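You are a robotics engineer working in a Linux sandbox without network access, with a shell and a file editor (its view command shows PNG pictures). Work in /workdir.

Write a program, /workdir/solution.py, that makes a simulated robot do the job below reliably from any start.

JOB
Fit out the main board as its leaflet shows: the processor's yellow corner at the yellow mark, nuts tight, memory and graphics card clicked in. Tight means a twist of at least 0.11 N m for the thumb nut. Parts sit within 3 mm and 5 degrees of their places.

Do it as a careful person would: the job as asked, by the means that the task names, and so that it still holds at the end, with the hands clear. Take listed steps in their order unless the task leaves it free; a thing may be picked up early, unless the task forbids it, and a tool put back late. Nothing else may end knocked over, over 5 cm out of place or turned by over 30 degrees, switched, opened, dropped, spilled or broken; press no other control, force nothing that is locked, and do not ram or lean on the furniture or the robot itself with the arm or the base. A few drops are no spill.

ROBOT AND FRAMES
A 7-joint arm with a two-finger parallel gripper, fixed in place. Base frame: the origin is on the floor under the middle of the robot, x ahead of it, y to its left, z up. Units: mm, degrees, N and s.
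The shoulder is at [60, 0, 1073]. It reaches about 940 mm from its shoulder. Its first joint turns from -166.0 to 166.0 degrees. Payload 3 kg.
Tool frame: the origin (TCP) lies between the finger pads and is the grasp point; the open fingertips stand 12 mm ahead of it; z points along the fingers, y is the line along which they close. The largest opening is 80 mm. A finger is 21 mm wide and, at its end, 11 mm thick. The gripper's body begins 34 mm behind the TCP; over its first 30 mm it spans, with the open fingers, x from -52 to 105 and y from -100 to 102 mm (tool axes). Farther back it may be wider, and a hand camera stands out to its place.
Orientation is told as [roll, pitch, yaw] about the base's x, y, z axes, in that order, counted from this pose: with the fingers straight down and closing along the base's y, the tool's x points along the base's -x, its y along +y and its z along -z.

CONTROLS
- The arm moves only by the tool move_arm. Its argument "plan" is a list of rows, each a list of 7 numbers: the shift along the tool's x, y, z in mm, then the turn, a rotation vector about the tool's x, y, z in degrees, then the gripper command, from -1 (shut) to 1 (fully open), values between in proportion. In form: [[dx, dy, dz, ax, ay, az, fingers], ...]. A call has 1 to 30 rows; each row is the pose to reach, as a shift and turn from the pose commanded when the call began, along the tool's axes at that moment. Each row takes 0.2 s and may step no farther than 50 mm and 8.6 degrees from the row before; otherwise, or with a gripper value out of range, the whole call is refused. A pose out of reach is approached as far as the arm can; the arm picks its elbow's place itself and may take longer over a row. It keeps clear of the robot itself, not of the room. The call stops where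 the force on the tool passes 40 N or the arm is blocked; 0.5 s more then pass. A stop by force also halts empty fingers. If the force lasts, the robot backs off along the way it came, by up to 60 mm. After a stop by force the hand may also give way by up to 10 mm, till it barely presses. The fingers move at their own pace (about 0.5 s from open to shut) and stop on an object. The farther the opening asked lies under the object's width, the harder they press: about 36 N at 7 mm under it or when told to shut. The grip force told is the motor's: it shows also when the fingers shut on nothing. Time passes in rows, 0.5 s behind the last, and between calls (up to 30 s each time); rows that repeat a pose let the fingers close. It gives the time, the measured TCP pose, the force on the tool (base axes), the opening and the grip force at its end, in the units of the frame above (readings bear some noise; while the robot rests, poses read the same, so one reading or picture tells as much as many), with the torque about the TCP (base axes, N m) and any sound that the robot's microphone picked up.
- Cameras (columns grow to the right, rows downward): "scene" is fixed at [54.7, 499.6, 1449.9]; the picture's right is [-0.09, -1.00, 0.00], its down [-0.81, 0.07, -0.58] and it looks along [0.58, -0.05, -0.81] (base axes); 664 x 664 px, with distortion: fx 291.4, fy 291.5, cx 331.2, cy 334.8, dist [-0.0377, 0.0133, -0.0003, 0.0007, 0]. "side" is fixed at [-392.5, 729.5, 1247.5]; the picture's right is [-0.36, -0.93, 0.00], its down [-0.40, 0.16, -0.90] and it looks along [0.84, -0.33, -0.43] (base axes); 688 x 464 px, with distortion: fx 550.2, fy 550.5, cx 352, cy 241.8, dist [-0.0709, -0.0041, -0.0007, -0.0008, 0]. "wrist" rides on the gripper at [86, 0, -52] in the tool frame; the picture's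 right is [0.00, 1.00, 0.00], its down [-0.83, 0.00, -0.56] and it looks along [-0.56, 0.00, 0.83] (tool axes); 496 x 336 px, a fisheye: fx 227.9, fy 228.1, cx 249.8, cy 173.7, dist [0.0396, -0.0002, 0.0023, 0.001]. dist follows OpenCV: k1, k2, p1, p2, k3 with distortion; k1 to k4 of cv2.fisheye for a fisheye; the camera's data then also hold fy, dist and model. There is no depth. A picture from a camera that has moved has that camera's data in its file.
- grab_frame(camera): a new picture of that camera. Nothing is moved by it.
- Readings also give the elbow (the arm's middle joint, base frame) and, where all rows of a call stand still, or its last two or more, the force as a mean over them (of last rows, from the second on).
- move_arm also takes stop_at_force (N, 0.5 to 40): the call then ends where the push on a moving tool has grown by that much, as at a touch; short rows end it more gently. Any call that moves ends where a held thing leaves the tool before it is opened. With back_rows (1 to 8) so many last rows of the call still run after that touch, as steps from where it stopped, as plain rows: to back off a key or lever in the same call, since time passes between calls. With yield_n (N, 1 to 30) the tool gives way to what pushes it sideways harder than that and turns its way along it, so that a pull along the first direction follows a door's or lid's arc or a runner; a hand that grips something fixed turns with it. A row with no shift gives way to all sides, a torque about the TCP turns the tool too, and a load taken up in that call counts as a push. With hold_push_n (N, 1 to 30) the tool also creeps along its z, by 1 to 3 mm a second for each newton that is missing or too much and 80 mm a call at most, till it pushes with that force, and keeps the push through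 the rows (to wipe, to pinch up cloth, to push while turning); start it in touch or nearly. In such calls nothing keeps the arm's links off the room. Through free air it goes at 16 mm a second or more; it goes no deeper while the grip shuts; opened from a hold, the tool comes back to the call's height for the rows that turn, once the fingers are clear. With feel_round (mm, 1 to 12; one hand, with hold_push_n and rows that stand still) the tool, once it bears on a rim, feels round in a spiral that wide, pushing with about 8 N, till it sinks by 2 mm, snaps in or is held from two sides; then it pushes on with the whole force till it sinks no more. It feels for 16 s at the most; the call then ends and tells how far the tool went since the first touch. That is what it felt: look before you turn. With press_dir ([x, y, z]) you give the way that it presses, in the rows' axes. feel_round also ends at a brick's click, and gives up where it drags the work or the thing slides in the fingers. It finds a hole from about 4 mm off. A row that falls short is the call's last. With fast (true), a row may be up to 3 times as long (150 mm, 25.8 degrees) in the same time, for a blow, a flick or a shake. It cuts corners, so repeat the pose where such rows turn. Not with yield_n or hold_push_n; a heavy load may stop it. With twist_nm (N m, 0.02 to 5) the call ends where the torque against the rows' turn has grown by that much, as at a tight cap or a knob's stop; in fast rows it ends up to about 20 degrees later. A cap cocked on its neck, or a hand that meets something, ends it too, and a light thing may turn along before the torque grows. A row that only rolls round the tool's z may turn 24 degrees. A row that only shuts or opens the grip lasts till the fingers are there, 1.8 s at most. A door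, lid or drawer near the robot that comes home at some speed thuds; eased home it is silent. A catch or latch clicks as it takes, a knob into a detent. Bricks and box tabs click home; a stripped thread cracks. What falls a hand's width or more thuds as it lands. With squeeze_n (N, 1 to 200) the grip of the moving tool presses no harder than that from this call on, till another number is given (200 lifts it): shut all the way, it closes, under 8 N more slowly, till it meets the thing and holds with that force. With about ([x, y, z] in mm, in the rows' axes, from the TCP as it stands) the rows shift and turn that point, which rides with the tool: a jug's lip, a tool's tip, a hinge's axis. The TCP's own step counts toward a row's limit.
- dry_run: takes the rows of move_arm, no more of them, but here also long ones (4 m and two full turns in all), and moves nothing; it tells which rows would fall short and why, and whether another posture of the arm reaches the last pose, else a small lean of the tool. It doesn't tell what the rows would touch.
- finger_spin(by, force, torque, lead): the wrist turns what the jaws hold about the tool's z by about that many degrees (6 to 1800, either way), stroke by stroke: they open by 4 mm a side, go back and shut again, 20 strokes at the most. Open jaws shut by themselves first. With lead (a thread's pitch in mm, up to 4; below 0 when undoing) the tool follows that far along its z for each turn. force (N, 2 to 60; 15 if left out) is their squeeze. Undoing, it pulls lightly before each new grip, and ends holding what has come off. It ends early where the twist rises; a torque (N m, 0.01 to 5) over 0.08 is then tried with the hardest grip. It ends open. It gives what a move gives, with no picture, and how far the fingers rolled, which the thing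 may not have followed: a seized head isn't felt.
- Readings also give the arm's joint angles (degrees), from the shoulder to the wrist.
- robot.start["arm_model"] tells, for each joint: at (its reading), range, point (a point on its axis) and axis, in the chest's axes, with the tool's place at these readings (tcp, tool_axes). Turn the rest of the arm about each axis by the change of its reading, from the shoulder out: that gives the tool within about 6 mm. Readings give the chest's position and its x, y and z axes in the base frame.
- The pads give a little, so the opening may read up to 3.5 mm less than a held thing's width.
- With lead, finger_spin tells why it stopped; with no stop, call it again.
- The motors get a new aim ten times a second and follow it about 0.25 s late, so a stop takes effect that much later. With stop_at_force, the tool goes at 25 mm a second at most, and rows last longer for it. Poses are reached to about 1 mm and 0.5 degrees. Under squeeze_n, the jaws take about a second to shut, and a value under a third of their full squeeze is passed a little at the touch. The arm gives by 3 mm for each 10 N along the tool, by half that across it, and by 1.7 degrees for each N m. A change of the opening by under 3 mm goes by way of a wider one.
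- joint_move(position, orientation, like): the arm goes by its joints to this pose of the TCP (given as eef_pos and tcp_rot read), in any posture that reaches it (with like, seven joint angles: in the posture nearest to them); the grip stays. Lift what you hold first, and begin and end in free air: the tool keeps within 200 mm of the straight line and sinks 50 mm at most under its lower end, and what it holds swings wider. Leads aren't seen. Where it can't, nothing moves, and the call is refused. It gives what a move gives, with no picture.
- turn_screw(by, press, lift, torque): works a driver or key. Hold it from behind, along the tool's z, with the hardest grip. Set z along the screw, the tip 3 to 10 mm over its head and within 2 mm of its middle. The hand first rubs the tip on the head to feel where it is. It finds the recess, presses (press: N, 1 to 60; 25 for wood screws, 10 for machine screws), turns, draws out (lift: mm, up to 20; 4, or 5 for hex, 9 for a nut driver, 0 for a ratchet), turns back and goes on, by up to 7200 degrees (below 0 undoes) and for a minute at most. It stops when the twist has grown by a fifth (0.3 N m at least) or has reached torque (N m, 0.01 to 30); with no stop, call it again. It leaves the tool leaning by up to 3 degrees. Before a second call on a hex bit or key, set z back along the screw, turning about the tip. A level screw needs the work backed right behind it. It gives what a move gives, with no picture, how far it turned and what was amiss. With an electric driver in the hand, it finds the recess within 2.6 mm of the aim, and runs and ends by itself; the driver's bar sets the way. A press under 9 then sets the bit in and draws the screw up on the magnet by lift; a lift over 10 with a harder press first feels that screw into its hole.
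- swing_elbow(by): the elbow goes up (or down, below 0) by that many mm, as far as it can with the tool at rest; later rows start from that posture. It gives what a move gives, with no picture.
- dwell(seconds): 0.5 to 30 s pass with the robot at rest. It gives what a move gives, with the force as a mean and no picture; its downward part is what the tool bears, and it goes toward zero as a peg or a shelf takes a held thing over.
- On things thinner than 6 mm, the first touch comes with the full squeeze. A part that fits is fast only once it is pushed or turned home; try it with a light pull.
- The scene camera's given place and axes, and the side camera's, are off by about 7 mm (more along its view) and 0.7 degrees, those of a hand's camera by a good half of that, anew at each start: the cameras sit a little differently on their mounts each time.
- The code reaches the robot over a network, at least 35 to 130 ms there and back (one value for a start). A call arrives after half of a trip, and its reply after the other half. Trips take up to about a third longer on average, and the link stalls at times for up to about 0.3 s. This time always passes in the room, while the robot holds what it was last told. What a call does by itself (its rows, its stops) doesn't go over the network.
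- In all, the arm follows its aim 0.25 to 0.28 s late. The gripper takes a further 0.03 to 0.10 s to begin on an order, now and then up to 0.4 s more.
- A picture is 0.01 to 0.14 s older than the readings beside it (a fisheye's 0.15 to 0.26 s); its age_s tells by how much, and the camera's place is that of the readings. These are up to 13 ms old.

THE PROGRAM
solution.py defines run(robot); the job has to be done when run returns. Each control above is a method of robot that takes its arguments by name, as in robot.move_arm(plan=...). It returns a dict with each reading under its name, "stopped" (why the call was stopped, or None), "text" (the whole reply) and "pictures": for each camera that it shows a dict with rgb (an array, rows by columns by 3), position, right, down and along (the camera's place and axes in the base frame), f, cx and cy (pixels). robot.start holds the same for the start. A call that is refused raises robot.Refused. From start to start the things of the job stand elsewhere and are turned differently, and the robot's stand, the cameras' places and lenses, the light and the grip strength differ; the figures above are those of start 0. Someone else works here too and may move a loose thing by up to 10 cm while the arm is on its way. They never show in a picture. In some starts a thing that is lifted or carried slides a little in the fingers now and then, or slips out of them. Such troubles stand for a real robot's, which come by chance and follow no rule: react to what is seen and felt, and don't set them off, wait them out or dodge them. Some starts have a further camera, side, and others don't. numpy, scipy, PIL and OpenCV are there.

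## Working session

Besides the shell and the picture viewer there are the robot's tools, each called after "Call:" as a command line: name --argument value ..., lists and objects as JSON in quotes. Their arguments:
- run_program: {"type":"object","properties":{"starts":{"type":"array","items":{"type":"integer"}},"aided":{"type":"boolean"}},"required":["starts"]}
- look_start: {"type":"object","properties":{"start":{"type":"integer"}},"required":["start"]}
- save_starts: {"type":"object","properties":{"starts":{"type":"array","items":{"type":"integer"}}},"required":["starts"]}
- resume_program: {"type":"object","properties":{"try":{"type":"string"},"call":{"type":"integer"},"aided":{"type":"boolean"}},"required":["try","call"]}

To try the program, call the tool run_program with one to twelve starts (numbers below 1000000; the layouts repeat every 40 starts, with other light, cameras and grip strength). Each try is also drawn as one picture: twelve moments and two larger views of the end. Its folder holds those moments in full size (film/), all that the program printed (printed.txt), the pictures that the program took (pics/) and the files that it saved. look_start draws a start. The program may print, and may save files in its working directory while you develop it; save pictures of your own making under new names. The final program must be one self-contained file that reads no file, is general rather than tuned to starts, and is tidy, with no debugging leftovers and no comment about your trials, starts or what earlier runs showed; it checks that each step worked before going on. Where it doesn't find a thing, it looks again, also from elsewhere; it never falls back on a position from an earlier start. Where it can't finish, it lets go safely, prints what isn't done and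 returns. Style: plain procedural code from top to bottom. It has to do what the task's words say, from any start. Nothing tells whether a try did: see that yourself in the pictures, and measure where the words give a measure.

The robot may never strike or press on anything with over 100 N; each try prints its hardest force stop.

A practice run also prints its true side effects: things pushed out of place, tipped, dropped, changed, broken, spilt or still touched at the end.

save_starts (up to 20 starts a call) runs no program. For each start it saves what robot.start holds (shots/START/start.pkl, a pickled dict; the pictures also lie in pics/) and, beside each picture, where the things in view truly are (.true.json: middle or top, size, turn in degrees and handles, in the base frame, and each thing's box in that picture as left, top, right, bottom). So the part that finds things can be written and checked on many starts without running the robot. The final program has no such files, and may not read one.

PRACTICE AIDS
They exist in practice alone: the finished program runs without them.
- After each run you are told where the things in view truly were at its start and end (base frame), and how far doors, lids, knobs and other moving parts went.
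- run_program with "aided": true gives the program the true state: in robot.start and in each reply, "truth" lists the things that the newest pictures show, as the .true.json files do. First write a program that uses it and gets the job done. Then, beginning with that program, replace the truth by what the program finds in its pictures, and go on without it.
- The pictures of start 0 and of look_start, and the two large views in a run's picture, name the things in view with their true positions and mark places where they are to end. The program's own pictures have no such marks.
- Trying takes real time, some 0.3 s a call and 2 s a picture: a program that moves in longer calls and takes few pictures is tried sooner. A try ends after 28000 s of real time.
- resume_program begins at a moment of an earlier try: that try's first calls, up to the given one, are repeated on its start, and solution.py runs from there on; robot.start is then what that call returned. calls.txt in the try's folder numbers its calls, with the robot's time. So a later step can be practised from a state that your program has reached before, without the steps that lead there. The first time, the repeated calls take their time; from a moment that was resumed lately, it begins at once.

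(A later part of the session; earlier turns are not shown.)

```bash
cd /workdir && cat src/67_card.py
```

```text
# ---------------------------------------------------------------- a fallen graphics card

COVER, CONTACTS, PLATE = shift(0, 18.5, -45.2), shift(0, -14, -56.4), shift(0, -18.5, -45.2)  # the edges at its foot
STANDING = 19.0  # at this tilt toward its fan it stands on the first two


def rolled(pose, *stages):
    """The card's poses as it is tipped over edges at its foot, over each by an angle."""
    cards = [pose]
    for foot, angle in stages:
        turns = np.linspace(0, angle, round(abs(angle) / 2.7) + 1)[1:]
        cards += [cards[-1] @ foot @ spin(x=turn) @ inverse(foot) for turn in turns]
    return cards


def rising(foot):
    """The card's and the tool's poses as the pinched card is tipped up till it stands with its cover at a place."""
    holding = inverse(state["held"]["pose"])
    side, pinch = -np.sign(holding[1, 2]), shift(84, carry(holding, (0, 0, 12))[1], 51.5)
    stages, give = ([(COVER, -57)], 52) if side < 0 else ([(CONTACTS, 87), (PLATE, 8)], 72)
    cards = rolled(foot @ spin(x=-STANDING) @ inverse(COVER), *stages)[::-1]
    return cards, [card @ pinch @ spin(x=side * min(3.4 * index, give)) @ inverse(pinch) @ holding
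                   for index, card in enumerate(cards)]


def plan_stand():
    """The place on the holder where the pinched card is best tipped up, and its cost."""
    kind, place = STEPS[-1]
    things, points = obstacles()[1:], box_points(PARTS[kind]["boxes"], 7)
    things[1] = state["holder"], HOLDER_BOXES[1:]
    spots = [shift(52, y) @ spin(z=yaw) for y in range(-100, 81, 4) for yaw in (0, 180)]
    spots += [shift(x, -5) @ spin(z=yaw) for x in range(-32, 81, 4) for yaw in (90, 270)]
    options = []
    for foot in (state["holder"] @ spot for spot in spots):
        cards, tools = rising(foot)
        cost = tightness(room_along(cards[9::4] + cards[-1:], points, things))
        cost += 15 * max(-room_along(cards[:1], points, things), 0)
        options.append((cost + awkwardness(tools[0]) + awkwardness(tools[-1]), foot))

    def extra(foot):
        cards, tools = rising(foot)
        return (crowding(tools[0], 2, obstacles()) + crowding(tools[-1], 14, obstacles())
                + plan_grasp({"kind": kind, "pose": cards[-1]}, place)[0])

    return cheapest(options, extra)


def stand_card():
    """Carries the card by its bracket to the holder, and tips it up in a light pinch till it stands by itself."""
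    cost, foot = plan_stand()
    debug("stand", round(cost), D(inverse(state["holder"]) @ foot))
    cards, tools = rising(foot)
    travel(raised(tools[0], 30))
    brief("carried")
    debug("in hand", D(inverse(state["tool"] @ state["held"]["pose"]) @ fit(card_outline, state["tool"] @ state["held"]["pose"], [snap()], (2, 3, 3, 6, 3, 4), (12, 9, 7, 5, 3, 2, 2))[0]))
    go(tools[0], step=4, rest=2)
    brief("laid")
    set_fingers(0, squeeze=5)
    brief("loosened")
    if not follow(tools[1:] + tools[-1:], stop_at_force=9):
        raise Trouble("the graphics card did not tip up")
    brief("tipped")
    card = cards[-1]
    for _ in range(4):
        card, share = fit(card_outline, card, [snap()], (3, 6, 1, 5, 1, 4), (12, 9, 7, 5, 3, 2, 2))
        excess = tilt_of(card) - STANDING - 0.9
        debug("stands?", D(inverse(cards[-1]) @ card), "tilt %.2f" % tilt_of(card), round(share, 2))
        if share < 0.4 or abs(excess) < 0.6:
            break
        turn = card @ COVER @ spin(x=np.clip(excess, -8, 8)) @ inverse(card @ COVER)
        settle(turn @ state["tool"], 0.6)
        card = turn @ card
    let_go(14)
    expect("graphics card", card)


def tipping(pose):
    """The card's and the tool's poses as a card is tipped up from its fan, over its cover's edge, then its contacts."""
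    cards = rolled(pose, (COVER, 90 - STANDING), (CONTACTS, 38.5))
    return cards, [card @ bracket_grip(-1, max(104 - 3.4 * index, 27), 12, 270) for index, card in enumerate(cards)]


def pull_card(part, way):
    """Slides a card that lies flat over the table, under the shut fingertips."""
    touch = part["pose"] @ shift(0, -18.5, -12)
    tool = min((touch @ spin(x=slant) @ grip(0, 10.5, 0, 270) for slant in range(90, 136, 5)), key=awkwardness)
    debug("pull", P(tool @ DOWNWARD), overreach(tool), way)
    draw_along(tool, way, 8, "graphics card")
    part["pose"] = shift(*way) @ part["pose"]


def lean_card(part, views):
    """Pinches the bracket of the flat card lightly, and tips the card over till it leans on the holder's rear clips."""
    reach_for(part, views, lambda: (0, (bracket_grip(-1, 104, 12, 270), 1.5, 14)))
    set_fingers(0, squeeze=5)
    cards, tools = tipping(part["pose"])
    brief("pinched " + D(inverse(state["holder"]) @ cards[-1] @ shift(0, -14, -56.4)))
    debug("over", [round(overreach(p)) for p in tools[::4]], [round(wrist_bend(p)) for p in tools[::4]])
    tipped_up = 0.5 < state["width"] < 3 and follow(tools[1:] + tools[-1:], stop_at_force=9)
    brief("tipped")
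    let_go(14)
    expect("graphics card", cards[-1])
    if not tipped_up:
        raise Trouble("the graphics card did not tip up")


def raise_card(part, views):
    """Takes a card that lies flat behind the holder a step on: it is pulled square to the holder, or leaned on it."""
    find_holder()
    foot = inverse(state["holder"]) @ part["pose"] @ shift(0, 18.5, -45.2) @ spin(x=90)
    space, front = foot[1, 3] - 160, -state["holder"][:3, 1]
    short = 1.15 * max(map(overreach, tipping(part["pose"])[1]))
    debug("raise card", D(foot), short)
    if tilt_of(foot) > 8 or abs(yaw_of(foot)) > 45 or abs(foot[0, 3]) > 120 or space < -5:
        raise Trouble("the graphics card cannot be raised where it lies")
    if short > 0 or abs(yaw_of(foot)) > 2.5 or abs(foot[0, 3]) > 35:
        if short + 8 > space:
            drag("holder", HOLDER_HANDLES, front * (short + 12 - space))
        aside = (np.clip(foot[0, 3], -20, 20) - foot[0, 3]) * state["holder"][:3, 0]
        pull_card(part, aside + front * (max(short + 12, space) + 6))
    else:
        if abs(space - 38) > 1:
            drag("holder", HOLDER_HANDLES, front * (38 - space))
        lean_card(part, views)


def stow_card():
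    """Stands the held card between its clips on the holder."""
    held, pose = state["held"], state["holder"] @ shift(*CARD_HOME)
    travel(raised(pose, 52) @ inverse(held["pose"]))
    swings = [state["tool"] @ spin(y=angle) @ held["pose"] for angle in (0, -5, 5, -10, 10)]
    seen, share = best_fit(card_outline, swings, [snap()], (4, 0.5, 4, 0.5, 4, 0.5),
                           reaches=(9, 7, 5, 3, 2), axes=state["tool"])
    debug("stow", D(inverse(state["tool"] @ held["pose"]) @ seen), round(share, 2))
    if share > 0.5:
        held["pose"] = inverse(state["tool"]) @ seen
    tool = pose @ inverse(held["pose"])
    touch_down(tool, 32)
    if state["tool"][2, 3] > tool[2, 3] + 10:
        push_down(8, 3, feel_round=3)
        brief("feel " + D(inverse(tool) @ state["tool"]))
    if state["tool"][2, 3] > tool[2, 3] + 10:
        raise Trouble("the graphics card does not go between its clips")
    let_go()
    expect("graphics card", pose)
```

```bash
cd /workdir && cat src/60_handle.py
```

```text
# ---------------------------------------------------------------- picking up

def grip(x, y, z, yaw, pitch=0.0):
    """The tool in a part's frame: its fingertips' middle at a place, its fingers pointing down the part's z."""
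    return shift(x, y, z) @ spin(z=yaw) @ spin(y=pitch) @ DOWNWARD @ shift(z=-12)


def lean_of(tool):
    return tilt_of(tool @ DOWNWARD)


def strain(pose):
    """A cost for tool poses at or beyond the arm's limits."""
    beyond = overreach(pose), abs(wrist_roll(pose) + 45) - 150, -28 - wrist_bend(pose)
    return np.maximum(beyond, 0) @ (10, 3, 3)


def awkwardness(tool):
    """A cost for coming down to a tool pose, whatever stands in the way."""
    return strain(tool) + strain(withdrawn(tool, 45)) + abs(wrist_roll(tool) + 20) / 30 + lean_of(tool) / 2


def tightness(room):
    return 4 * np.maximum(7 - room, 0) + 100 * np.maximum(0.5 - room, 0)


def crowding(tool, opening, things):
    """A cost for coming down to a tool pose close by things, or where the hand has met something before."""
    room = room_along([withdrawn(tool, distance) for distance in (0, 12, 30)], hand_points(opening), things)
    met = [30 + 30 * (opening > wide - 2) for other, wide in state["met"]
           if gap(other, tool)[0] < 10 and abs(other[:3, 1] @ tool[:3, 1]) > 0.9 and other[2, 3] > tool[2, 3] - 2]
    return tightness(room) + sum(met)


def cheapest(options, extra):
    """The least total cost of options (cost, choice) with a further cost that is slow to tell, and its choice."""
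    best = np.inf, None
    for cost, choice in sorted(options, key=lambda option: option[0]):
        if cost < best[0]:
            best = min(best, (cost + extra(choice), choice), key=lambda option: option[0])
    return best


def processor_grips():
    """By the middles of two sides at best; if it is held otherwise, it is set down and taken anew."""
    forms = [(0, 0, 0),  # cost, the pads beside the middle, pitch
             *[(40 + side, k * side, 0) for side in (3, 5, 7, 9) for k in (-1, 1)],
             *[(70, side, pitch) for side in (-7, 0, 7) for pitch in (-22, 22)]]
    return [(cost + shallow, spin(z=yaw) @ grip(side, 0, z + abs(pitch) / 6, 0, pitch), 40)
            for cost, side, pitch in forms for shallow, z in ((0, -3.5), (25, -2), (45, -1))
            for yaw in (0, 90, 180, 270)]


def nut_grips():
    """By the head, from above at best; a nut held otherwise is set down and taken anew, once or twice."""
    forms = [(0, 0, 0, 12), (12, 0, 0, 7), (30, 0, 0, 1),  # cost, pitch, the head beside the pads' middle, its depth
             *[(cost, k * pitch, 0, depth) for pitch in (7, 11, 15, 20, 27) for k in (-1, 1)
               for cost, depth in ((45, 8), (60, 1))],
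             (45, -42, 5, 2), (90, -135, 5, 0), (90, 160, 0, 1),
             *[(cost + abs(side), 90, side, depth) for side in (0, -7, 7)
               for cost, depth in ((110, 4), (114, 2), (150, 0.5))],
             *[(120, k * pitch, 0, 2) for pitch in (60, 75, 105, 120) for k in (-1, 1)]]
    heads = [(cost, shift(z=7) @ spin(y=pitch) @ DOWNWARD @ shift(side, 0, depth - 12), 15)
             for cost, pitch, side, depth in forms]
    necks = [(140, shift(z=-12) @ spin(y=90) @ DOWNWARD @ shift(z=-10), 10)]
    ends = [(cost + abs(side), spin(x=90) @ grip(side, 0, z, 0), 26)
            for side in (0, -6, 6) for cost, z in ((170, -3), (185, 1.5))]
    grips = [(cost, holding, width) for cost, holding, width in heads + necks + ends]
    grips += [(cost, holding @ spin(z=180), width) for cost, holding, width in necks + ends]
    return [(cost, spin(z=yaw) @ holding, width) for cost, holding, width in grips for yaw in range(0, 360, 15)]


def slanted_grips(thickness, top, slant, depth):
    """Grips and widths for a leaning plate, thin along x: one pad so deep past its top, the other's tip on its face."""
    width = (thickness + depth * np.sin(np.radians(slant))) / np.cos(np.radians(slant))
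    return [(shift(side * thickness / 2, 0, top) @ spin(y=-side * slant) @ grip(-side * width / 2, 0, -depth, yaw),
             width) for side in (-1, 1) for yaw in (90, 270)]


def stick_grips():
    """From above, either way up; at a slant if it leans; by its edges if it lies flat."""
    grips = [(cost + z, grip(0, 0, z, yaw), 7) for cost, yaw in ((0, 90), (20, 270)) for z in (0.5, 6)]
    for slant in range(10, 66, 3):
        depth = min(31 * np.cos(np.radians(slant)) - 7 * np.sin(np.radians(slant)), 18)
        grips += [(50 + slant / 3 + 6 * max(slant - 58, 0), *way) for way in slanted_grips(7, 20.5, slant, depth)]
    grips += [(cost + 60, spin(y=180) @ holding, width) for cost, holding, width in grips]
    return grips + [(150 + abs(x) / 2 - 2 * depth, stick_face(side) @ grip(x, 0, -depth, yaw, pitch), 41)
                    for side in (-1, 1) for x in (0, -20, 20) for yaw in (0, 180)
                    for depth, pitch in ((2.6, 0), (9, 0), (0.5, -12), (0.5, 12))]


def bracket_grip(side, slant, depth, yaw):
    """The tool on the end of the card's bracket, from the stripes' side (-1) or the fan's (1); square at slant 90."""
    mirror = np.diag([1.0, -side, 1.0, 1.0])
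    corner = shift(84, -18.5, 51.5) @ spin(x=max(slant - 90, 0)) @ shift(y=depth)
    return mirror @ corner @ spin(x=min(slant, 90)) @ grip(0, 10.5, 0, yaw) @ mirror


def card_grips():
    """From above; at a slant if it leans far; by its bracket if it lies flat."""
    grips = [(0, grip(-8, 0, 18, 0), 37), (20, grip(8, 0, 18, 180), 37)]
    grips += [(250 + 4 * (slant - 90) + 8 * (21 - depth), bracket_grip(side, slant, depth, yaw), 1.5)
              for side in (-1, 1) for slant in (90, 96, 104) for depth in (21, 16) for yaw in (90, 270)]
    return grips + [(80 + slant - 2 * depth + abs(x) / 10, shift(x) @ spin(z=90) @ holding, width)
                    for x in range(-60, 61, 6) for slant in (8, 16, 24, 32) for depth in (10, 15)
                    for holding, width in slanted_grips(37, 50, slant, depth)]


# The ways to hold each part: a cost, the tool in the part's frame, and the width between the fingers.
GRIPS = {
    "processor": processor_grips(),
    "water block": [(cost + abs(pitch) / 3, grip(0, 0, z + abs(pitch) / 4, yaw, pitch), 50)
                    for cost, z in ((0, -7), (10, -3)) for pitch in (0, -8, 8, -16, 16) for yaw in (0, 90, 180, 270)],
    "thumb nut": nut_grips(),
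    "memory stick": stick_grips(),
    "graphics card": card_grips(),
}


def ready(kind, holding):
    """Tells whether a part can be fitted in this grip."""
    centred = kind != "processor" or np.linalg.norm(holding[:2, 3]) < 2
    return kind == "water block" or (lean_of(holding) < 5 and centred)


def seats(kind, place, holding):
    """The part's possible frames on the board, each with a cost for this grip."""
    yaws = {"water block": (0, 180), "thumb nut": range(0, 360, 15)}.get(kind, (0,))
    return [(awkwardness(state["board"] @ place @ spin(z=yaw) @ holding), place @ spin(z=yaw)) for yaw in yaws]


def bystanders(place):
    """Beside the holder, things that the job does not use may stand close to a part."""
    x, y, _ = carry(inverse(state["holder"]), place)
    beside = abs(x) > 122.5 and ground_under(place) == TABLE_Z
    return [(state["holder"], [block_of(x + np.sign(x) * 122, y, 100, 200, -9, 49)])] if beside else []


def grasps(kind, pose):
    """The grips that the arm can take on a part at this pose: each a cost, with the grip, its width and the opening."""
    for cost, holding, width in GRIPS[kind]:
        tool = pose @ holding
        if lean_of(tool) < 53 and abs(tool[2, 1]) < {"thumb nut": 0.14, "graphics card": 0.75}.get(kind, 0.5):
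            cost += awkwardness(tool)
            yield from [(cost + risk, (holding, width, width + play)) for risk, play in ((0, 12), (20, 6), (70, 3))]


def plan_grasp(part, place, way=(0, 0, 0)):
    """The best grasp for a loose part, as it lies or after a slide, and its cost."""
    kind, pose, things = part["kind"], shift(*way) @ part["pose"], obstacles(but=part)
    unknown = bystanders(pose[:3, 3])

    def extra(choice):
        holding, width, opening = choice
        cost = crowding(pose @ holding, opening, things)
        cost += 60 * max(1.2 - room_along([pose @ holding], swept_points(width, opening), things), 0)
        cost += np.clip(-8 * room_along([pose @ holding], hand_points(opening), unknown), 0, 50)
        if kind != "thumb nut" and ready(kind, holding):
            cost += min(seat_cost for seat_cost, _ in seats(kind, place, holding))
        elif kind in PLATES and tilt_of(pose) < 4:
            cost += 200
        return cost

    return cheapest(grasps(kind, pose), extra)


def has_fallen(part):
    return part["slack"] == FALLEN_SLACK or on_board(part["pose"][:3, 3])


def see_again(part, views):
    """Brings a loose part's pose up to date from close pictures. Tells by how much it changed."""
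    kind, before = part["kind"], part["pose"]
    spot, (_, mix, least, size) = spot_of(kind, before), PARTS[kind]["spot"]
    shown = plainest(kind, views, before[:3, 3])
    found = [loose_fit(kind, before, shown, part["slack"])]
    found[0]["share"] += 0.02
    if found[0]["share"] < 0.67 or kind == "thumb nut" or has_fallen(part):
        near = patches(shown[-1], carry(before, spot), 30, mix, least, size, 1)
        found += [sighting(kind, views, patch) for patch in near or [carry(before, spot)]]
    seen = clearest(found)
    debug("see", kind, P(seen["pose"]), [round(f["share"], 2) for f in found], "fallen" * (seen["slack"] == FALLEN_SLACK))
    if seen["share"] < (0.47 if has_fallen(seen) or kind == "memory stick" else 0.52):
        forget(part)
        if seen["share"] < 0.4:
            state["empty"].append((kind, carry(before, spot)))
        raise Trouble(f"the {kind} is no longer where it was seen")
    part.update(seen)
    return gap(before, part["pose"])


def see_held(view):
    """Brings the held part's pose in the hand up to date from a picture; it may have slid since it was gripped."""
    held, tool = state["held"], view["tool"]
    outline = PARTS[held["kind"]]["outline"]
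    pose, share = fit(outline, tool @ held["gripped"], [view], (0.4, 0.7, 0.4, 0.5, 0.3, 0.7), (4, 3, 2, 2), axes=tool)
    if share < 0.85 * held["share"]:
        slid = [raised(tool @ held["gripped"], z) for z in np.arange(-25, 6, 2.5)]
        other = best_fit(outline, slid, [view], (0.6, 0.7, 2, 0.7, 2, 0.7), reaches=(5, 4, 3, 2, 2), axes=tool)
        debug("slid?", round(share, 2), round(other[1], 2))
        if other[1] > share + 0.12:
            pose, share = other
            held["gripped"] = inverse(tool) @ pose
    debug("held", D(inverse(tool) @ pose @ inverse(held["pose"])), round(share, 2))
    if share < 0.4 or not holds():
        raise Trouble(f"the {held['kind']} is not seen in the hand")
    held.update(pose=inverse(tool) @ pose, share=max(share, 0.75))


def hold(part, width):
    """Notes that the fingers have shut on a part."""
    gripped = inverse(state["tool"]) @ part["pose"]
    state["held"] = {"kind": part["kind"], "pose": gripped, "gripped": gripped, "width": width, "share": 0.85,
                     "from": part["pose"], "loosely": False, "troubles": 0}
    brief("shut")
    if not holds():
        state["met"].append((state["tool"], 0))
        raise Trouble(f"the fingers missed the {part['kind']}")


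def holds():
    """Tells whether the fingers stand as wide as the held part is."""
    return abs(state["width"] + 1 - state["held"]["width"]) < 3 and state["width"] > 0.3


def reach_round(tool, name):
    """Lowers the open fingers gently round a thing."""
    settle(withdrawn(tool, 40), 1.2)
    if not move(withdrawn(tool, 1), step=4, stop_at_force=6) and state["tool"][2, 3] > tool[2, 3] + 1.5:
        state["met"].append((tool, state["opening"]))
        raise Trouble(f"the hand met something on its way to the {name}")
    settle(tool, 0.6)


def scoop(kind, holding):
    """Squeezes a leaning part lightly while the hand rises, till it stands straight between the pads."""
    thickness, tips, squeeze = {"memory stick": (7, 12, 4), "graphics card": (37, 34, 18)}[kind]
    set_fingers(0, squeeze)
    for _ in range(20):
        brief("scoop")
        if state["width"] < thickness + 1.5:
            break
        move(raised(state["aim"], 3), step=1, rest=2)
    set_fingers(0)
    flip = spin(y=180 * (lean_of(holding) > 90))
    holding = flip @ holding
    x, y, _ = holding[:3, 0] * (holding[:3, 0] @ holding[:3, 3])
    hold({"kind": kind, "pose": state["tool"] @ inverse(flip @ grip(x, y, tips, yaw_of(holding)))}, thickness)
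    state["held"]["loosely"] = True


def look_closely(part):
    """Looks at a loose part from nearby, at a fallen one from two sides. Returns the views."""
    middle = part["pose"][:3, 3]
    along = {"memory stick": 1, "graphics card": 0}.get(part["kind"])
    yaw = bearing(middle) if along is None else np.degrees(np.arctan2(*part["pose"][1::-1, along]))
    turn = -55 if wrap(yaw - bearing(middle)) > 0 else 55
    views = [look(middle, 150, yaw + turn, 50)]
    known, holder = part["share"] > CLEAR, state["holder"]
    if not has_fallen(part) and see_again(part, views)[0] > 12 and known:
        find_holder()
        if gap(holder, state["holder"])[0] > 5:
            raise Trouble("the parts holder has been moved")
        middle, part["slack"] = part["pose"][:3, 3], FALLEN_SLACK
    if has_fallen(part):
        views.append(look(middle, 150, yaw - turn, 50))
        see_again(part, views)
    return views


def reach_for(part, views, plan):
    """Puts the open fingers round a loose part, by a plan that is made anew if the part is seen to lie otherwise."""
    for _ in range(3):
        cost, choice = plan()
        if cost > 400:
            raise Trouble(f"the {part['kind']} cannot be reached where it lies")
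        holding, width, opening = choice
        debug("grasp", part["kind"], round(cost), D(holding), "w %.0f %.0f" % (width, opening), "tool", P(part["pose"] @ holding @ DOWNWARD))
        set_fingers(opening)
        travel(withdrawn(part["pose"] @ holding, 45))
        views.append(snap())
        if np.less(see_again(part, views), (4, 8)).all():
            break
    reach_round(part["pose"] @ holding, part["kind"])
    forget(part)
    return holding, width


def pick_up(kind, place):
    """Takes a loose part of this kind and lifts it clear. One that offers no grip is only slid free, or tipped up."""
    part = min(loose_parts(kind), key=lambda part: plan_grasp(part, place)[0] + 300 * (part["share"] < SURE))
    views = look_closely(part)
    cost = plan_grasp(part, place)[0]
    if kind == "graphics card" and cost > 400:
        return raise_card(part, views)
    if kind != "graphics card" and cost > 170 and len(state["slides"]) < 12:
        effort, way = plan_slide(part, place)
        debug("direct", round(cost), "slide", effort)
        if effort < cost:
            return slide_free(part, way)
    holding, width = reach_for(part, views, lambda: plan_grasp(part, place))
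    if kind in PLATES and 20 < abs(lean_of(holding) - 90) < 85:
        scoop(kind, holding)
    else:
        if has_fallen(part):
            set_fingers(0, 10)
        set_fingers(0)
        hold(part, width)
    tool = state["tool"]
    if not move(raised(state["aim"], 25), step=6, rest=2):
        state["met"] += [(tool, 0)] * int(has_fallen(part))
        raise Trouble(f"the {kind} did not come up with the hand")


# ---------------------------------------------------------------- setting down and taking anew

def let_go(opening=None):
    """Opens the fingers a little and draws them up."""
    state["held"] = None
    set_fingers(opening or state["width"] + 8)
    go(raised(state["aim"], 45), step=15, rest=2)


def touch_down(tool, margin):
    """Lowers the held part till it touches, which is expected within a margin of this tool pose."""
    travel(raised(tool, margin + 20))
    if move(raised(tool, margin), step=4, stop_at_force=5):
        settle(raised(tool, margin), 1.0)
        move(raised(tool, -margin), step=1.2, stop_at_force=3)
    brief("touch down " + D(inverse(tool) @ state["tool"]))
    if not holds():
        raise Trouble(f"the {state['held']['kind']} has left the hand")


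def set_down(pose, rest):
    """Leaves the held part at a pose, from which it is expected to come to a rest."""
    kind = state["held"]["kind"]
    touch_down(pose @ inverse(state["held"]["pose"]), 8)
    let_go()
    expect(kind, rest)


def cheapest_stand(poses, extra=lambda pose: 0):
    """Of poses on the holder for the held part, the one that suits the hand and keeps clear of the loose parts."""
    held, things = state["held"], obstacles()
    points = box_points(PARTS[held["kind"]]["boxes"], 8)

    def further(pose):
        room = clearance(carry(pose, points), loose_things(state["loose"]))
        return crowding(pose @ inverse(held["pose"]), held["width"] + 8, things) + 10 * max(18 - room, 0) + extra(pose)

    return cheapest([(awkwardness(pose @ inverse(held["pose"])), pose) for pose in poses], further)[1]


def nut_rise(pose):
    """How high a nut's middle lies over its lowest point."""
    return max(radius * np.hypot(*pose[:2, 2]) - z * pose[2, 2] for z, radius in ((-13, 5), (1, 7.9), (13, 7.9)))


def settled_nut(pose):
    """The pose in which a nut comes to rest when it is let go."""
    heading = np.degrees(np.arctan2(pose[1, 2], pose[0, 2]))
    rest = frame(pose[:3, 3], (0, 0, heading)) @ spin(y=0 if tilt_of(pose) < 20 else 90 if tilt_of(pose) < 140 else 180)
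    return raised(rest, nut_rise(rest) - nut_rise(pose))


def turn_nut(place):
    """Sets a nut that is held aslant down on the holder: upright if the hand can lean that far, else on its side."""
    held = state["held"]["pose"]
    askew = np.degrees(np.arctan2(-held[0, 2], -held[2, 2])) if abs(held[1, 2]) < 0.7 else 90
    upright = abs(askew) < 50
    lean = -np.clip(askew, -39, 39) if upright else np.sign(askew) * np.clip(abs(askew), 90, 110) - askew
    spots = ([(*PEDESTAL, 9), (45, 0, 6)] if upright else []) + [(x, y, 0) for x in (15, 90) for y in (-75, -50)]
    turns = yawed(range(0, 360, 20), spin(y=lean) @ DOWNWARD @ frame(turn=turn_of(held)))
    poses = [raised(shift(*carry(state["holder"], spot)) @ turn, nut_rise(turn)) for spot in spots for turn in turns]
    pose = cheapest_stand(poses, lambda pose: 0 if upright else
                          plan_grasp({"kind": "thumb nut", "pose": settled_nut(pose)}, place)[0])
    debug("turn nut", round(askew), round(lean), P(pose), "tool", P(pose @ inverse(held) @ DOWNWARD))
    set_down(pose, settled_nut(pose))


def stand_processor():
    """Sets a processor that is held off its middle or aslant down on its stand."""
    pose = cheapest_stand([state["holder"] @ shift(*PEDESTAL, 11.6) @ spin(z=yaw) for yaw in range(0, 360, 90)])
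    set_down(pose, pose)


def topple_stick():
    """Sets a memory stick that is held upside down on the holder at a slant, so that it falls flat."""
    upended = shift(z=20.5) @ spin(y=180)
    feet = [state["holder"] @ shift(x, -40) @ spin(z=yaw) @ shift(20.5) for x in (0, 96) for yaw in (0, 180)]
    slanted = [spin(y=-20) @ upended @ spin(z=turn) for turn in (0, 180)]
    pose = cheapest_stand([foot @ part for foot in feet for part in slanted])
    foot = min(feet, key=lambda foot: gap(foot, pose)[0])
    debug("topple", D(inverse(state["holder"]) @ pose))
    set_down(pose, raised(foot @ spin(y=-70) @ inverse(foot) @ pose, 3.5))


def lean_stick():
    """Lays a flat memory stick half over a pair of the holder's clips, so that it tips into the gap beside them."""
    side = -np.sign(state["held"]["pose"][2, 0])
    flat = spin(z=90 + 90 * side) @ spin(y=-90 * side)  # the same face up, and its top toward x
    poses = [state["holder"] @ shift(-72.5, -6) @ spin(z=yaw) @ shift(8.5, 0, 18.5) @ flat for yaw in (0, 180)]
    aside = [state["holder"] @ shift(95, -30, 3.5) @ spin(z=yaw) @ flat for yaw in (0, 180)]
    pose = cheapest_stand(poses + aside, lambda pose: 100 * (pose[2, 3] < HOLDER_Z + 10))
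    debug("lean stick", D(inverse(state["holder"]) @ pose))
    tipped_over = raised(pose, -6) @ spin(y=30 * side)
    set_down(pose, tipped_over if pose[2, 3] > HOLDER_Z + 10 else pose)


def put_aside():
    """Sets the held part down, a nut on a free spot of the holder and another part where it was taken."""
    held, pose = state["held"], state["held"]["from"]
    if held["kind"] == "thumb nut":
        turns = yawed(range(0, 360, 30), DOWNWARD @ frame(turn=turn_of(held["pose"])))
        pose = cheapest_stand([raised(shift(*carry(state["holder"], (x, y, 0))) @ turn, nut_rise(turn))
                               for x in (15, 90) for y in (-75, -50) for turn in turns])
    set_down(pose, pose)


def grip_anew():
    """Stands the held memory stick on the holder, upright between the loosened pads, and grips it anew."""
    yaw = 90 if state["held"]["pose"][0, 1] < 0 else 270
    pose = cheapest_stand([state["holder"] @ shift(x, -40, 20.5) @ spin(z=turn) for x in (0, 95) for turn in (0, 180)])
    tool = pose @ grip(0, 0, 0.5, yaw)
    touch_down(tool, 16)
    state["held"] = None
    set_fingers(9.5)
    settle(tool, 0.6)
    set_fingers(0)
    pose, _ = fit(memory_outline, pose, [snap()], (5, 0.5, 0.4, 0.5, 0.3, 0.7), (10, 7, 5, 3, 2, 2), axes=state["tool"])
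    debug("anew", D(inverse(tool) @ pose), round(_, 2))
    hold({"kind": "memory stick", "pose": pose}, 7)
    go(raised(state["aim"], 25), step=6, rest=2)
```

```bash
cd /workdir && cat src/70_fit.py dev/tail_common.py
```

```text
# ---------------------------------------------------------------- fitting

# For each part: the height over its seat from which it is aimed, how exactly, and the height under which it is in.
ENTRY = {"processor": (5.5, 0.35, 1.95), "water block": (15, 0.7, 4), "thumb nut": (13.5, 0.5, 6.2),
         "memory stick": (14, 0.6, 7), "graphics card": (14, 0.5, 2.5)}
PITCH = 0.8  # of the studs' thread
TIGHT = 0.11  # N m


def over(seat, height):
    """The tool's pose with the held part so high over its seat."""
    return raised(state["board"] @ seat, height) @ inverse(state["held"]["pose"])


def offset_from(seat):
    """The held part's frame, told from its seat."""
    return inverse(state["board"] @ seat) @ state["tool"] @ state["held"]["pose"]


def aim_at(seat, height, within):
    """Holds the part exactly over its seat, by pictures that show both."""
    for _ in range(4):
        settle(over(seat, height), within)
        view = snap()
        see_held(view)
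        if not see_board(view):
            raise Trouble("the main board is no longer where it was seen")
        debug("aim", D(offset_from(seat)))
        if np.linalg.norm(offset_from(seat)[:2, 3]) < within and offset_from(seat)[2, 3] > height - 2:
            return


def set_in(place):
    """Carries the held part to its place and lowers it in. Returns the seat that it took."""
    kind = state["held"]["kind"]
    aim_height, within, inside = ENTRY[kind]
    for _ in range(3):
        seat = cheapest(seats(kind, place, inverse(state["held"]["pose"])),
                        lambda seat: crowding(over(seat, 4), state["width"] + 9, obstacles()))[1]
        travel(over(seat, aim_height + 18))
        view = snap()
        see_held(view)
        if see_board(view):
            break
        check_board()
    for attempt in range(4):
        aim_at(seat, aim_height, within)
        move(over(seat, -3), step=1.2, stop_at_force=4)
        brief("down " + D(offset_from(seat)))
        if offset_from(seat)[2, 3] > inside:
            push_down(9 if kind in PLATES else 4, 7)
            brief("lean " + D(offset_from(seat)))
        if offset_from(seat)[2, 3] > inside and attempt and not state["clicked"]:
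            push_down(7, 3, feel_round=1.5)
            brief("feel " + D(offset_from(seat)))
        on_socket = kind == "processor" and attempt and offset_from(seat)[2, 3] < 3  # the fingertips may bear on it
        if offset_from(seat)[2, 3] <= inside or on_socket or state["clicked"]:
            return seat
        go(raised(state["aim"], aim_height - offset_from(seat)[2, 3]), step=3)
    raise Trouble(f"the {kind} does not go in")


def press_home():
    """Pushes the held part down till its latch has clicked, and eases off."""
    for force in (15, 22, 28):
        push_down(force, 8)
        brief("press")
        if state["clicked"] and force > 15:
            break
    push_down(2, 3)
    if not state["clicked"]:
        raise Trouble(f"the {state['held']['kind']} did not click in")


def see_fitted(kind, seat, view, heights=(0,)):
    """A part's frame told from its seat, and the share of its outline that shows there."""
    see_board(view)
    place = state["board"] @ seat
    pose, share = best_fit(PARTS[kind]["outline"], [raised(place, z) for z in heights], [view], (1, 1, 2, 1, 1, 1))
    debug("fitted?", kind, D(inverse(place) @ pose), round(share, 2))
    return inverse(place) @ pose, share


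def spin_nut(seat, height, **options):
    """One run of finger_spin on a nut so high over its seat. Tells whether the twist rose to the torque asked."""
    set_fingers(24)
    tips = carry(state["board"] @ seat, (0, 0, 17.3 + max(height, 0)))
    settle(frame(tips, (0, 0, yaw_of(state["tool"]))) @ DOWNWARD, 0.6)
    reply = note(state["robot"].finger_spin(lead=PITCH, **options))
    state.update(aim=state["tool"], opening=state["width"])
    brief("spin %s " % options + D(inverse(state["board"] @ seat) @ state["tool"] @ DOWNWARD))
    return "twist" in (reply["stopped"] or "")


def nut_height(seat):
    """How high the nut under the hand stands over its seat."""
    offset, share = see_fitted("thumb nut", seat, snap(), (0, 2, 4, 6))
    if share < 0.45 or np.linalg.norm(offset[:2, 3]) > 3:
        raise Trouble("the thumb nut is not on its stud")
    return offset[2, 3]


def tighten(seat, height):
    """Spins the nut down its stud, draws it up with the hardest grip, and tests its twist."""
    state["held"] = None
    for _ in range(6):
        angle = float(np.clip(360 * (height + 0.8) / PITCH, 300, 1200))
        seated = spin_nut(seat, height, by=angle, force=20, torque=0.08)
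        height = nut_height(seat)
        if seated and height < 1.2:
            break
    for reserve in (0.02, 0.015, 0.01, 0.005):
        spin_nut(seat, 0, by=400, force=60, torque=2 * TIGHT)
        if spin_nut(seat, 0, by=60, force=60, torque=TIGHT + reserve) and nut_height(seat) < 1.2:
            return
    raise Trouble("the thumb nut does not get tight")


def check_fitted(kind, seat):
    """Looks whether a part sits in its place, if need be from a second side."""
    view = snap()
    for turn in (50, -50, None):
        offset, share = see_fitted(kind, seat, view)
        distance, angle = gap(np.eye(4), offset)
        if share > 0.5 and distance < 2.2 and angle < 1.7:
            return
        if turn:
            middle = (state["board"] @ seat)[:3, 3]
            view = look(middle, 170, bearing(middle) + turn, 55)
    raise Trouble(f"the {kind} does not sit in its place")


def take(kind, place):
    """Gets a part into the hand; it is set down and taken anew till it is held as it has to be."""
    for _ in range(16):
        held = state["held"]
        if not held:
            fetch_board()
            if kind in PLATES:
                fetch_holder(kind)
            pick_up(kind, place)
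        elif kind == "memory stick" and lean_of(held["pose"]) > 135:
            topple_stick()
        elif held["loosely"] and kind == "memory stick":
            grip_anew()
        elif held["loosely"]:
            stow_card()
        elif held["width"] < 2:
            stand_card()
        elif ready(kind, inverse(held["gripped"])):
            return
        elif kind == "thumb nut":
            turn_nut(place)
        elif kind == "processor":
            stand_processor()
        else:
            lean_stick()
    raise Trouble(f"the {kind} could not be stood upright")


def clear_holder():
    """Stands the graphics card back between its clips if it has fallen across the holder."""
    kind, place = STEPS[-1]
    cards = [part["pose"] for part in state["loose"] if part["kind"] == kind]
    if any(tilt_of(card) > 10 and on_holder(card[:3, 3]) for card in cards):
        fetch_holder(kind)
        find_holder()
        state["loose"] = [part for part in state["loose"] if part["kind"] != "memory stick"]
        for home in PARTS["memory stick"]["homes"]:  # they may stand hidden under it
            expect("memory stick", state["holder"] @ shift(*home))
        pick_up(kind, place)
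    if state["held"]:
        stow_card()
        survey()


def resume(kind):
    """Looks at a part that has been let go at its seat. Tells whether it could be finished there."""
    seat, state["placed"] = state["placed"], None
    middle = (state["board"] @ seat)[:3, 3]
    offset, share = see_fitted(kind, seat, look(middle, 150, bearing(middle) + 30, 50), (0, 3, 6, 9))
    if share > 0.5 and kind == "thumb nut":
        state["placed"] = seat
        set_fingers(24)
        travel(frame(middle + (0, 0, 60), (0, 0, bearing(middle) + 45)) @ DOWNWARD)
        tighten(seat, offset[2, 3])
        return True
    if share > 0.5:
        expect(kind, state["board"] @ seat @ offset)
    else:
        set_fingers(80)
        survey([kind])
    return False


def install(kind, place):
    """Takes a part and fits it."""
    if state["placed"] is None or not resume(kind):
        take(kind, place)
        state["clicked"] = False
        seat = set_in(place)
        if kind in PLATES:
            press_home()
        state["placed"] = seat
        if kind == "thumb nut":
            tighten(seat, offset_from(seat)[2, 3])
    let_go()
    check_fitted(kind, state["placed"])
    state["fitted"].append((kind, state["placed"]))
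    state.update(placed=None, slides=[], searches=0)


# ---------------------------------------------------------------- the job

def unwind():
    """Takes the arm back to its first posture if its wrist has wound itself up."""
    robot = state["robot"]
    if abs(state["reply"]["joint angles"][4]) > 100:
        move(at_height(state["aim"], CLEAR_Z + 150))
        note(robot.joint_move(position=robot.start["eef_pos"], orientation=robot.start["tcp_rot"],
                              like=robot.start["joint angles"]))
        state["aim"] = state["tool"]


def recover():
    """After a trouble: frees the hand, rises, and looks where the things are now."""
    where, lost = state["tool"][:3, 3], state["held"] is not None and not holds()
    if lost:
        place = STEPS[len(state["fitted"])][1]
        if state["held"]["kind"] == "thumb nut" and np.hypot(*carry(inverse(state["board"] @ place), where)[:2]) < 15:
            state["placed"] = place  # it may have dropped onto its stud
        state.update(held=None, empty=[], losses=state["losses"][-1:] + [np.r_[where[:2], BOARD_Z]])
    if not state["held"]:
        set_fingers(max(state["opening"], state["width"] + 5))
    move(raised(state["aim"], max(CLEAR_Z + 20 - where[2], 0)), step=8)
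    unwind()
    check_board()
    if state["held"]:
        state["held"]["troubles"] += 1
        if state["held"]["troubles"] > 1:
            put_aside()
    if not state["held"] and state["placed"] is None and len(state["fitted"]) < len(STEPS):
        set_fingers(80)
        survey([STEPS[len(state["fitted"])][0]])


def persist(action, *arguments):
    """Does a step, and tries again after a trouble, unless the same one keeps coming."""
    troubles = []
    while len(troubles) < 16 and not (len(troubles) > 6 and len(set(troubles[-7:])) == 1):
        try:
            if troubles:
                recover()
            return action(*arguments)
        except Trouble as trouble:
            debug("TROUBLE", trouble)
            brief()
            troubles.append(str(trouble))
    raise Impasse(troubles[-1])


def fit_all():
    calibrate()
    survey()
    for kind, place in STEPS:
        debug("=====", kind)
        if kind not in ("processor", "graphics card"):
            persist(clear_holder)
        persist(install, kind, place)


def tidy_up():
    if state["held"] and holds():
        put_aside()
    persist(return_holder)


def run(robot):
    begin(robot)
    home = state["tool"]
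    for name, stage in (("Fitting", fit_all), ("Tidying up", tidy_up), ("Withdrawing", lambda: travel(home))):
        try:
            stage()
        except (Trouble, Impasse, robot.Refused) as trouble:
            print(f"{name} stopped: {trouble}.")
    left = [kind for kind, _ in STEPS[len(state["fitted"]):]]
    print(f"Not fitted: {', '.join(left)}." if left else "All parts are fitted.")


# ======== development hooks
import pickle, time, traceback, glob, os
np.set_printoptions(suppress=True, precision=2, linewidth=200)
_print = print
_out = open("log.txt", "w", buffering=1)
def debug(*a, only=True, **k):
    if only: _print(*a, file=_out)
def print(*a, **k):
    debug(*a)
    if str(a[0] if a else "").startswith(("Stopped", "Not ", "END")): _print(*a)
LOG = {"views": [], "marks": {}, "calls": 0}
_snap = snap
def snap():
    v = _snap()
    import inspect
    v["tag"] = "/".join(f.function for f in inspect.stack()[1:5][::-1]); v["n"] = len(LOG["views"]); v["time"] = state["reply"]["time"]
    LOG["views"].append(dict(v, image=None, mount=state["mount"], board=state.get("board"), holder=state.get("holder"), held=dict(state["held"]) if state["held"] else None, fitted=list(state["fitted"])))
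    print("  #%d t=%.0f"%(v["n"],v["time"]))
    return v
class Counted:
    def __init__(s, r): s.r = r; s.start = r.start; s.Refused = r.Refused
    def __getattr__(s, n):
        f = getattr(s.r, n)
        def g(*a, **k):
            LOG["calls"] += 1
            t = time.time(); r = f(*a, **k); c = LOG.setdefault("real", {}).setdefault(n, [0, 0]); c[0] += 1; c[1] += time.time() - t
            if r.get("stopped") and "changed by as much" not in r["stopped"] and "twist" not in r["stopped"]:
                import inspect
                print("   STOP", "/".join(f.function for f in inspect.stack()[1:6][::-1]), r["stopped"], r.get("stops so far"), "t", r.get("time"), r["contact_force"], r["eef_pos"])
            if r.get("heard"): print("   heard", r["heard"], "t", r.get("time"))
            return r
        return g
def plain(): return {k: v for k, v in state.items() if k not in ("robot",)}
def mark(name):
    import copy
    LOG["marks"][name] = (LOG["calls"], copy.deepcopy({k: (v if k != "reply" else {a: b for a, b in v.items() if a != "pictures"}) for k, v in plain().items()}))
    print("MARK", name, "call", LOG["calls"], "t", state["reply"]["time"])
def restore(robot, run, name):
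    L = pickle.load(open(glob.glob(f"/workdir/runs/{run}*/log.pkl")[0], "rb"))
    LOG["calls"], s = L["marks"][name]
    state.update(s); state["robot"] = Counted(robot)
def dump():
    LOG["state"] = {k: v for k, v in plain().items() if k != "reply"}
    pickle.dump(LOG, open("log.pkl", "wb"))
def P(T):
    return "(%.2f %.2f %.2f | yaw %.2f tilt %.2f)" % (*T[:3, 3], yaw_of(T), tilt_of(T))
def D(T): return "(%.2f %.2f %.2f | %.2f %.2f %.2f)" % (*T[:3, 3], *turn_of(T))
def brief(t=""):
    r = state["reply"]
    skip = ('stopped','text','time','eef_pos','tcp_rot','contact_force','mean force','moment','width','gripper_force','joint angles','elbow','chest position','chest axes','pictures','truth','stopped in row',"joints allow a turn about the tool's z of",'stops so far','arm_model')
    print(t, "t", r["time"], "F", r.get("mean force", r["contact_force"]), "M", r["moment"], "w", r["width"], r["gripper_force"], "|", (r["stopped"] or "")[:60], {k: str(v)[:200] for k, v in r.items() if k not in skip and not k.startswith('stopped')} or "")
def truth(name):
    out = {}
    for cam in ("scene", "side"):
        for t in state["robot"].grab_frame(camera=cam)["truth"]:
            if t["name"] == name: out[tuple(t["centre"])] = shift(*t["centre"]) @ spin(z=t["yaw"])
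    return list(out.values())
_run = run
def trial(robot): _run(Counted(robot))
T0 = time.time()
def run(robot):
    try: trial(robot)
    except Exception: traceback.print_exc(file=_out); _print("EXC", traceback.format_exc()[-300:])
    finally:
        print("END real %.0f cpu %.0f" % (time.time() - T0, time.process_time()), {k: (v[0], round(v[1])) for k, v in LOG.get("real", {}).items()}, "fitted", len(state.get("fitted", []))); dump()
```

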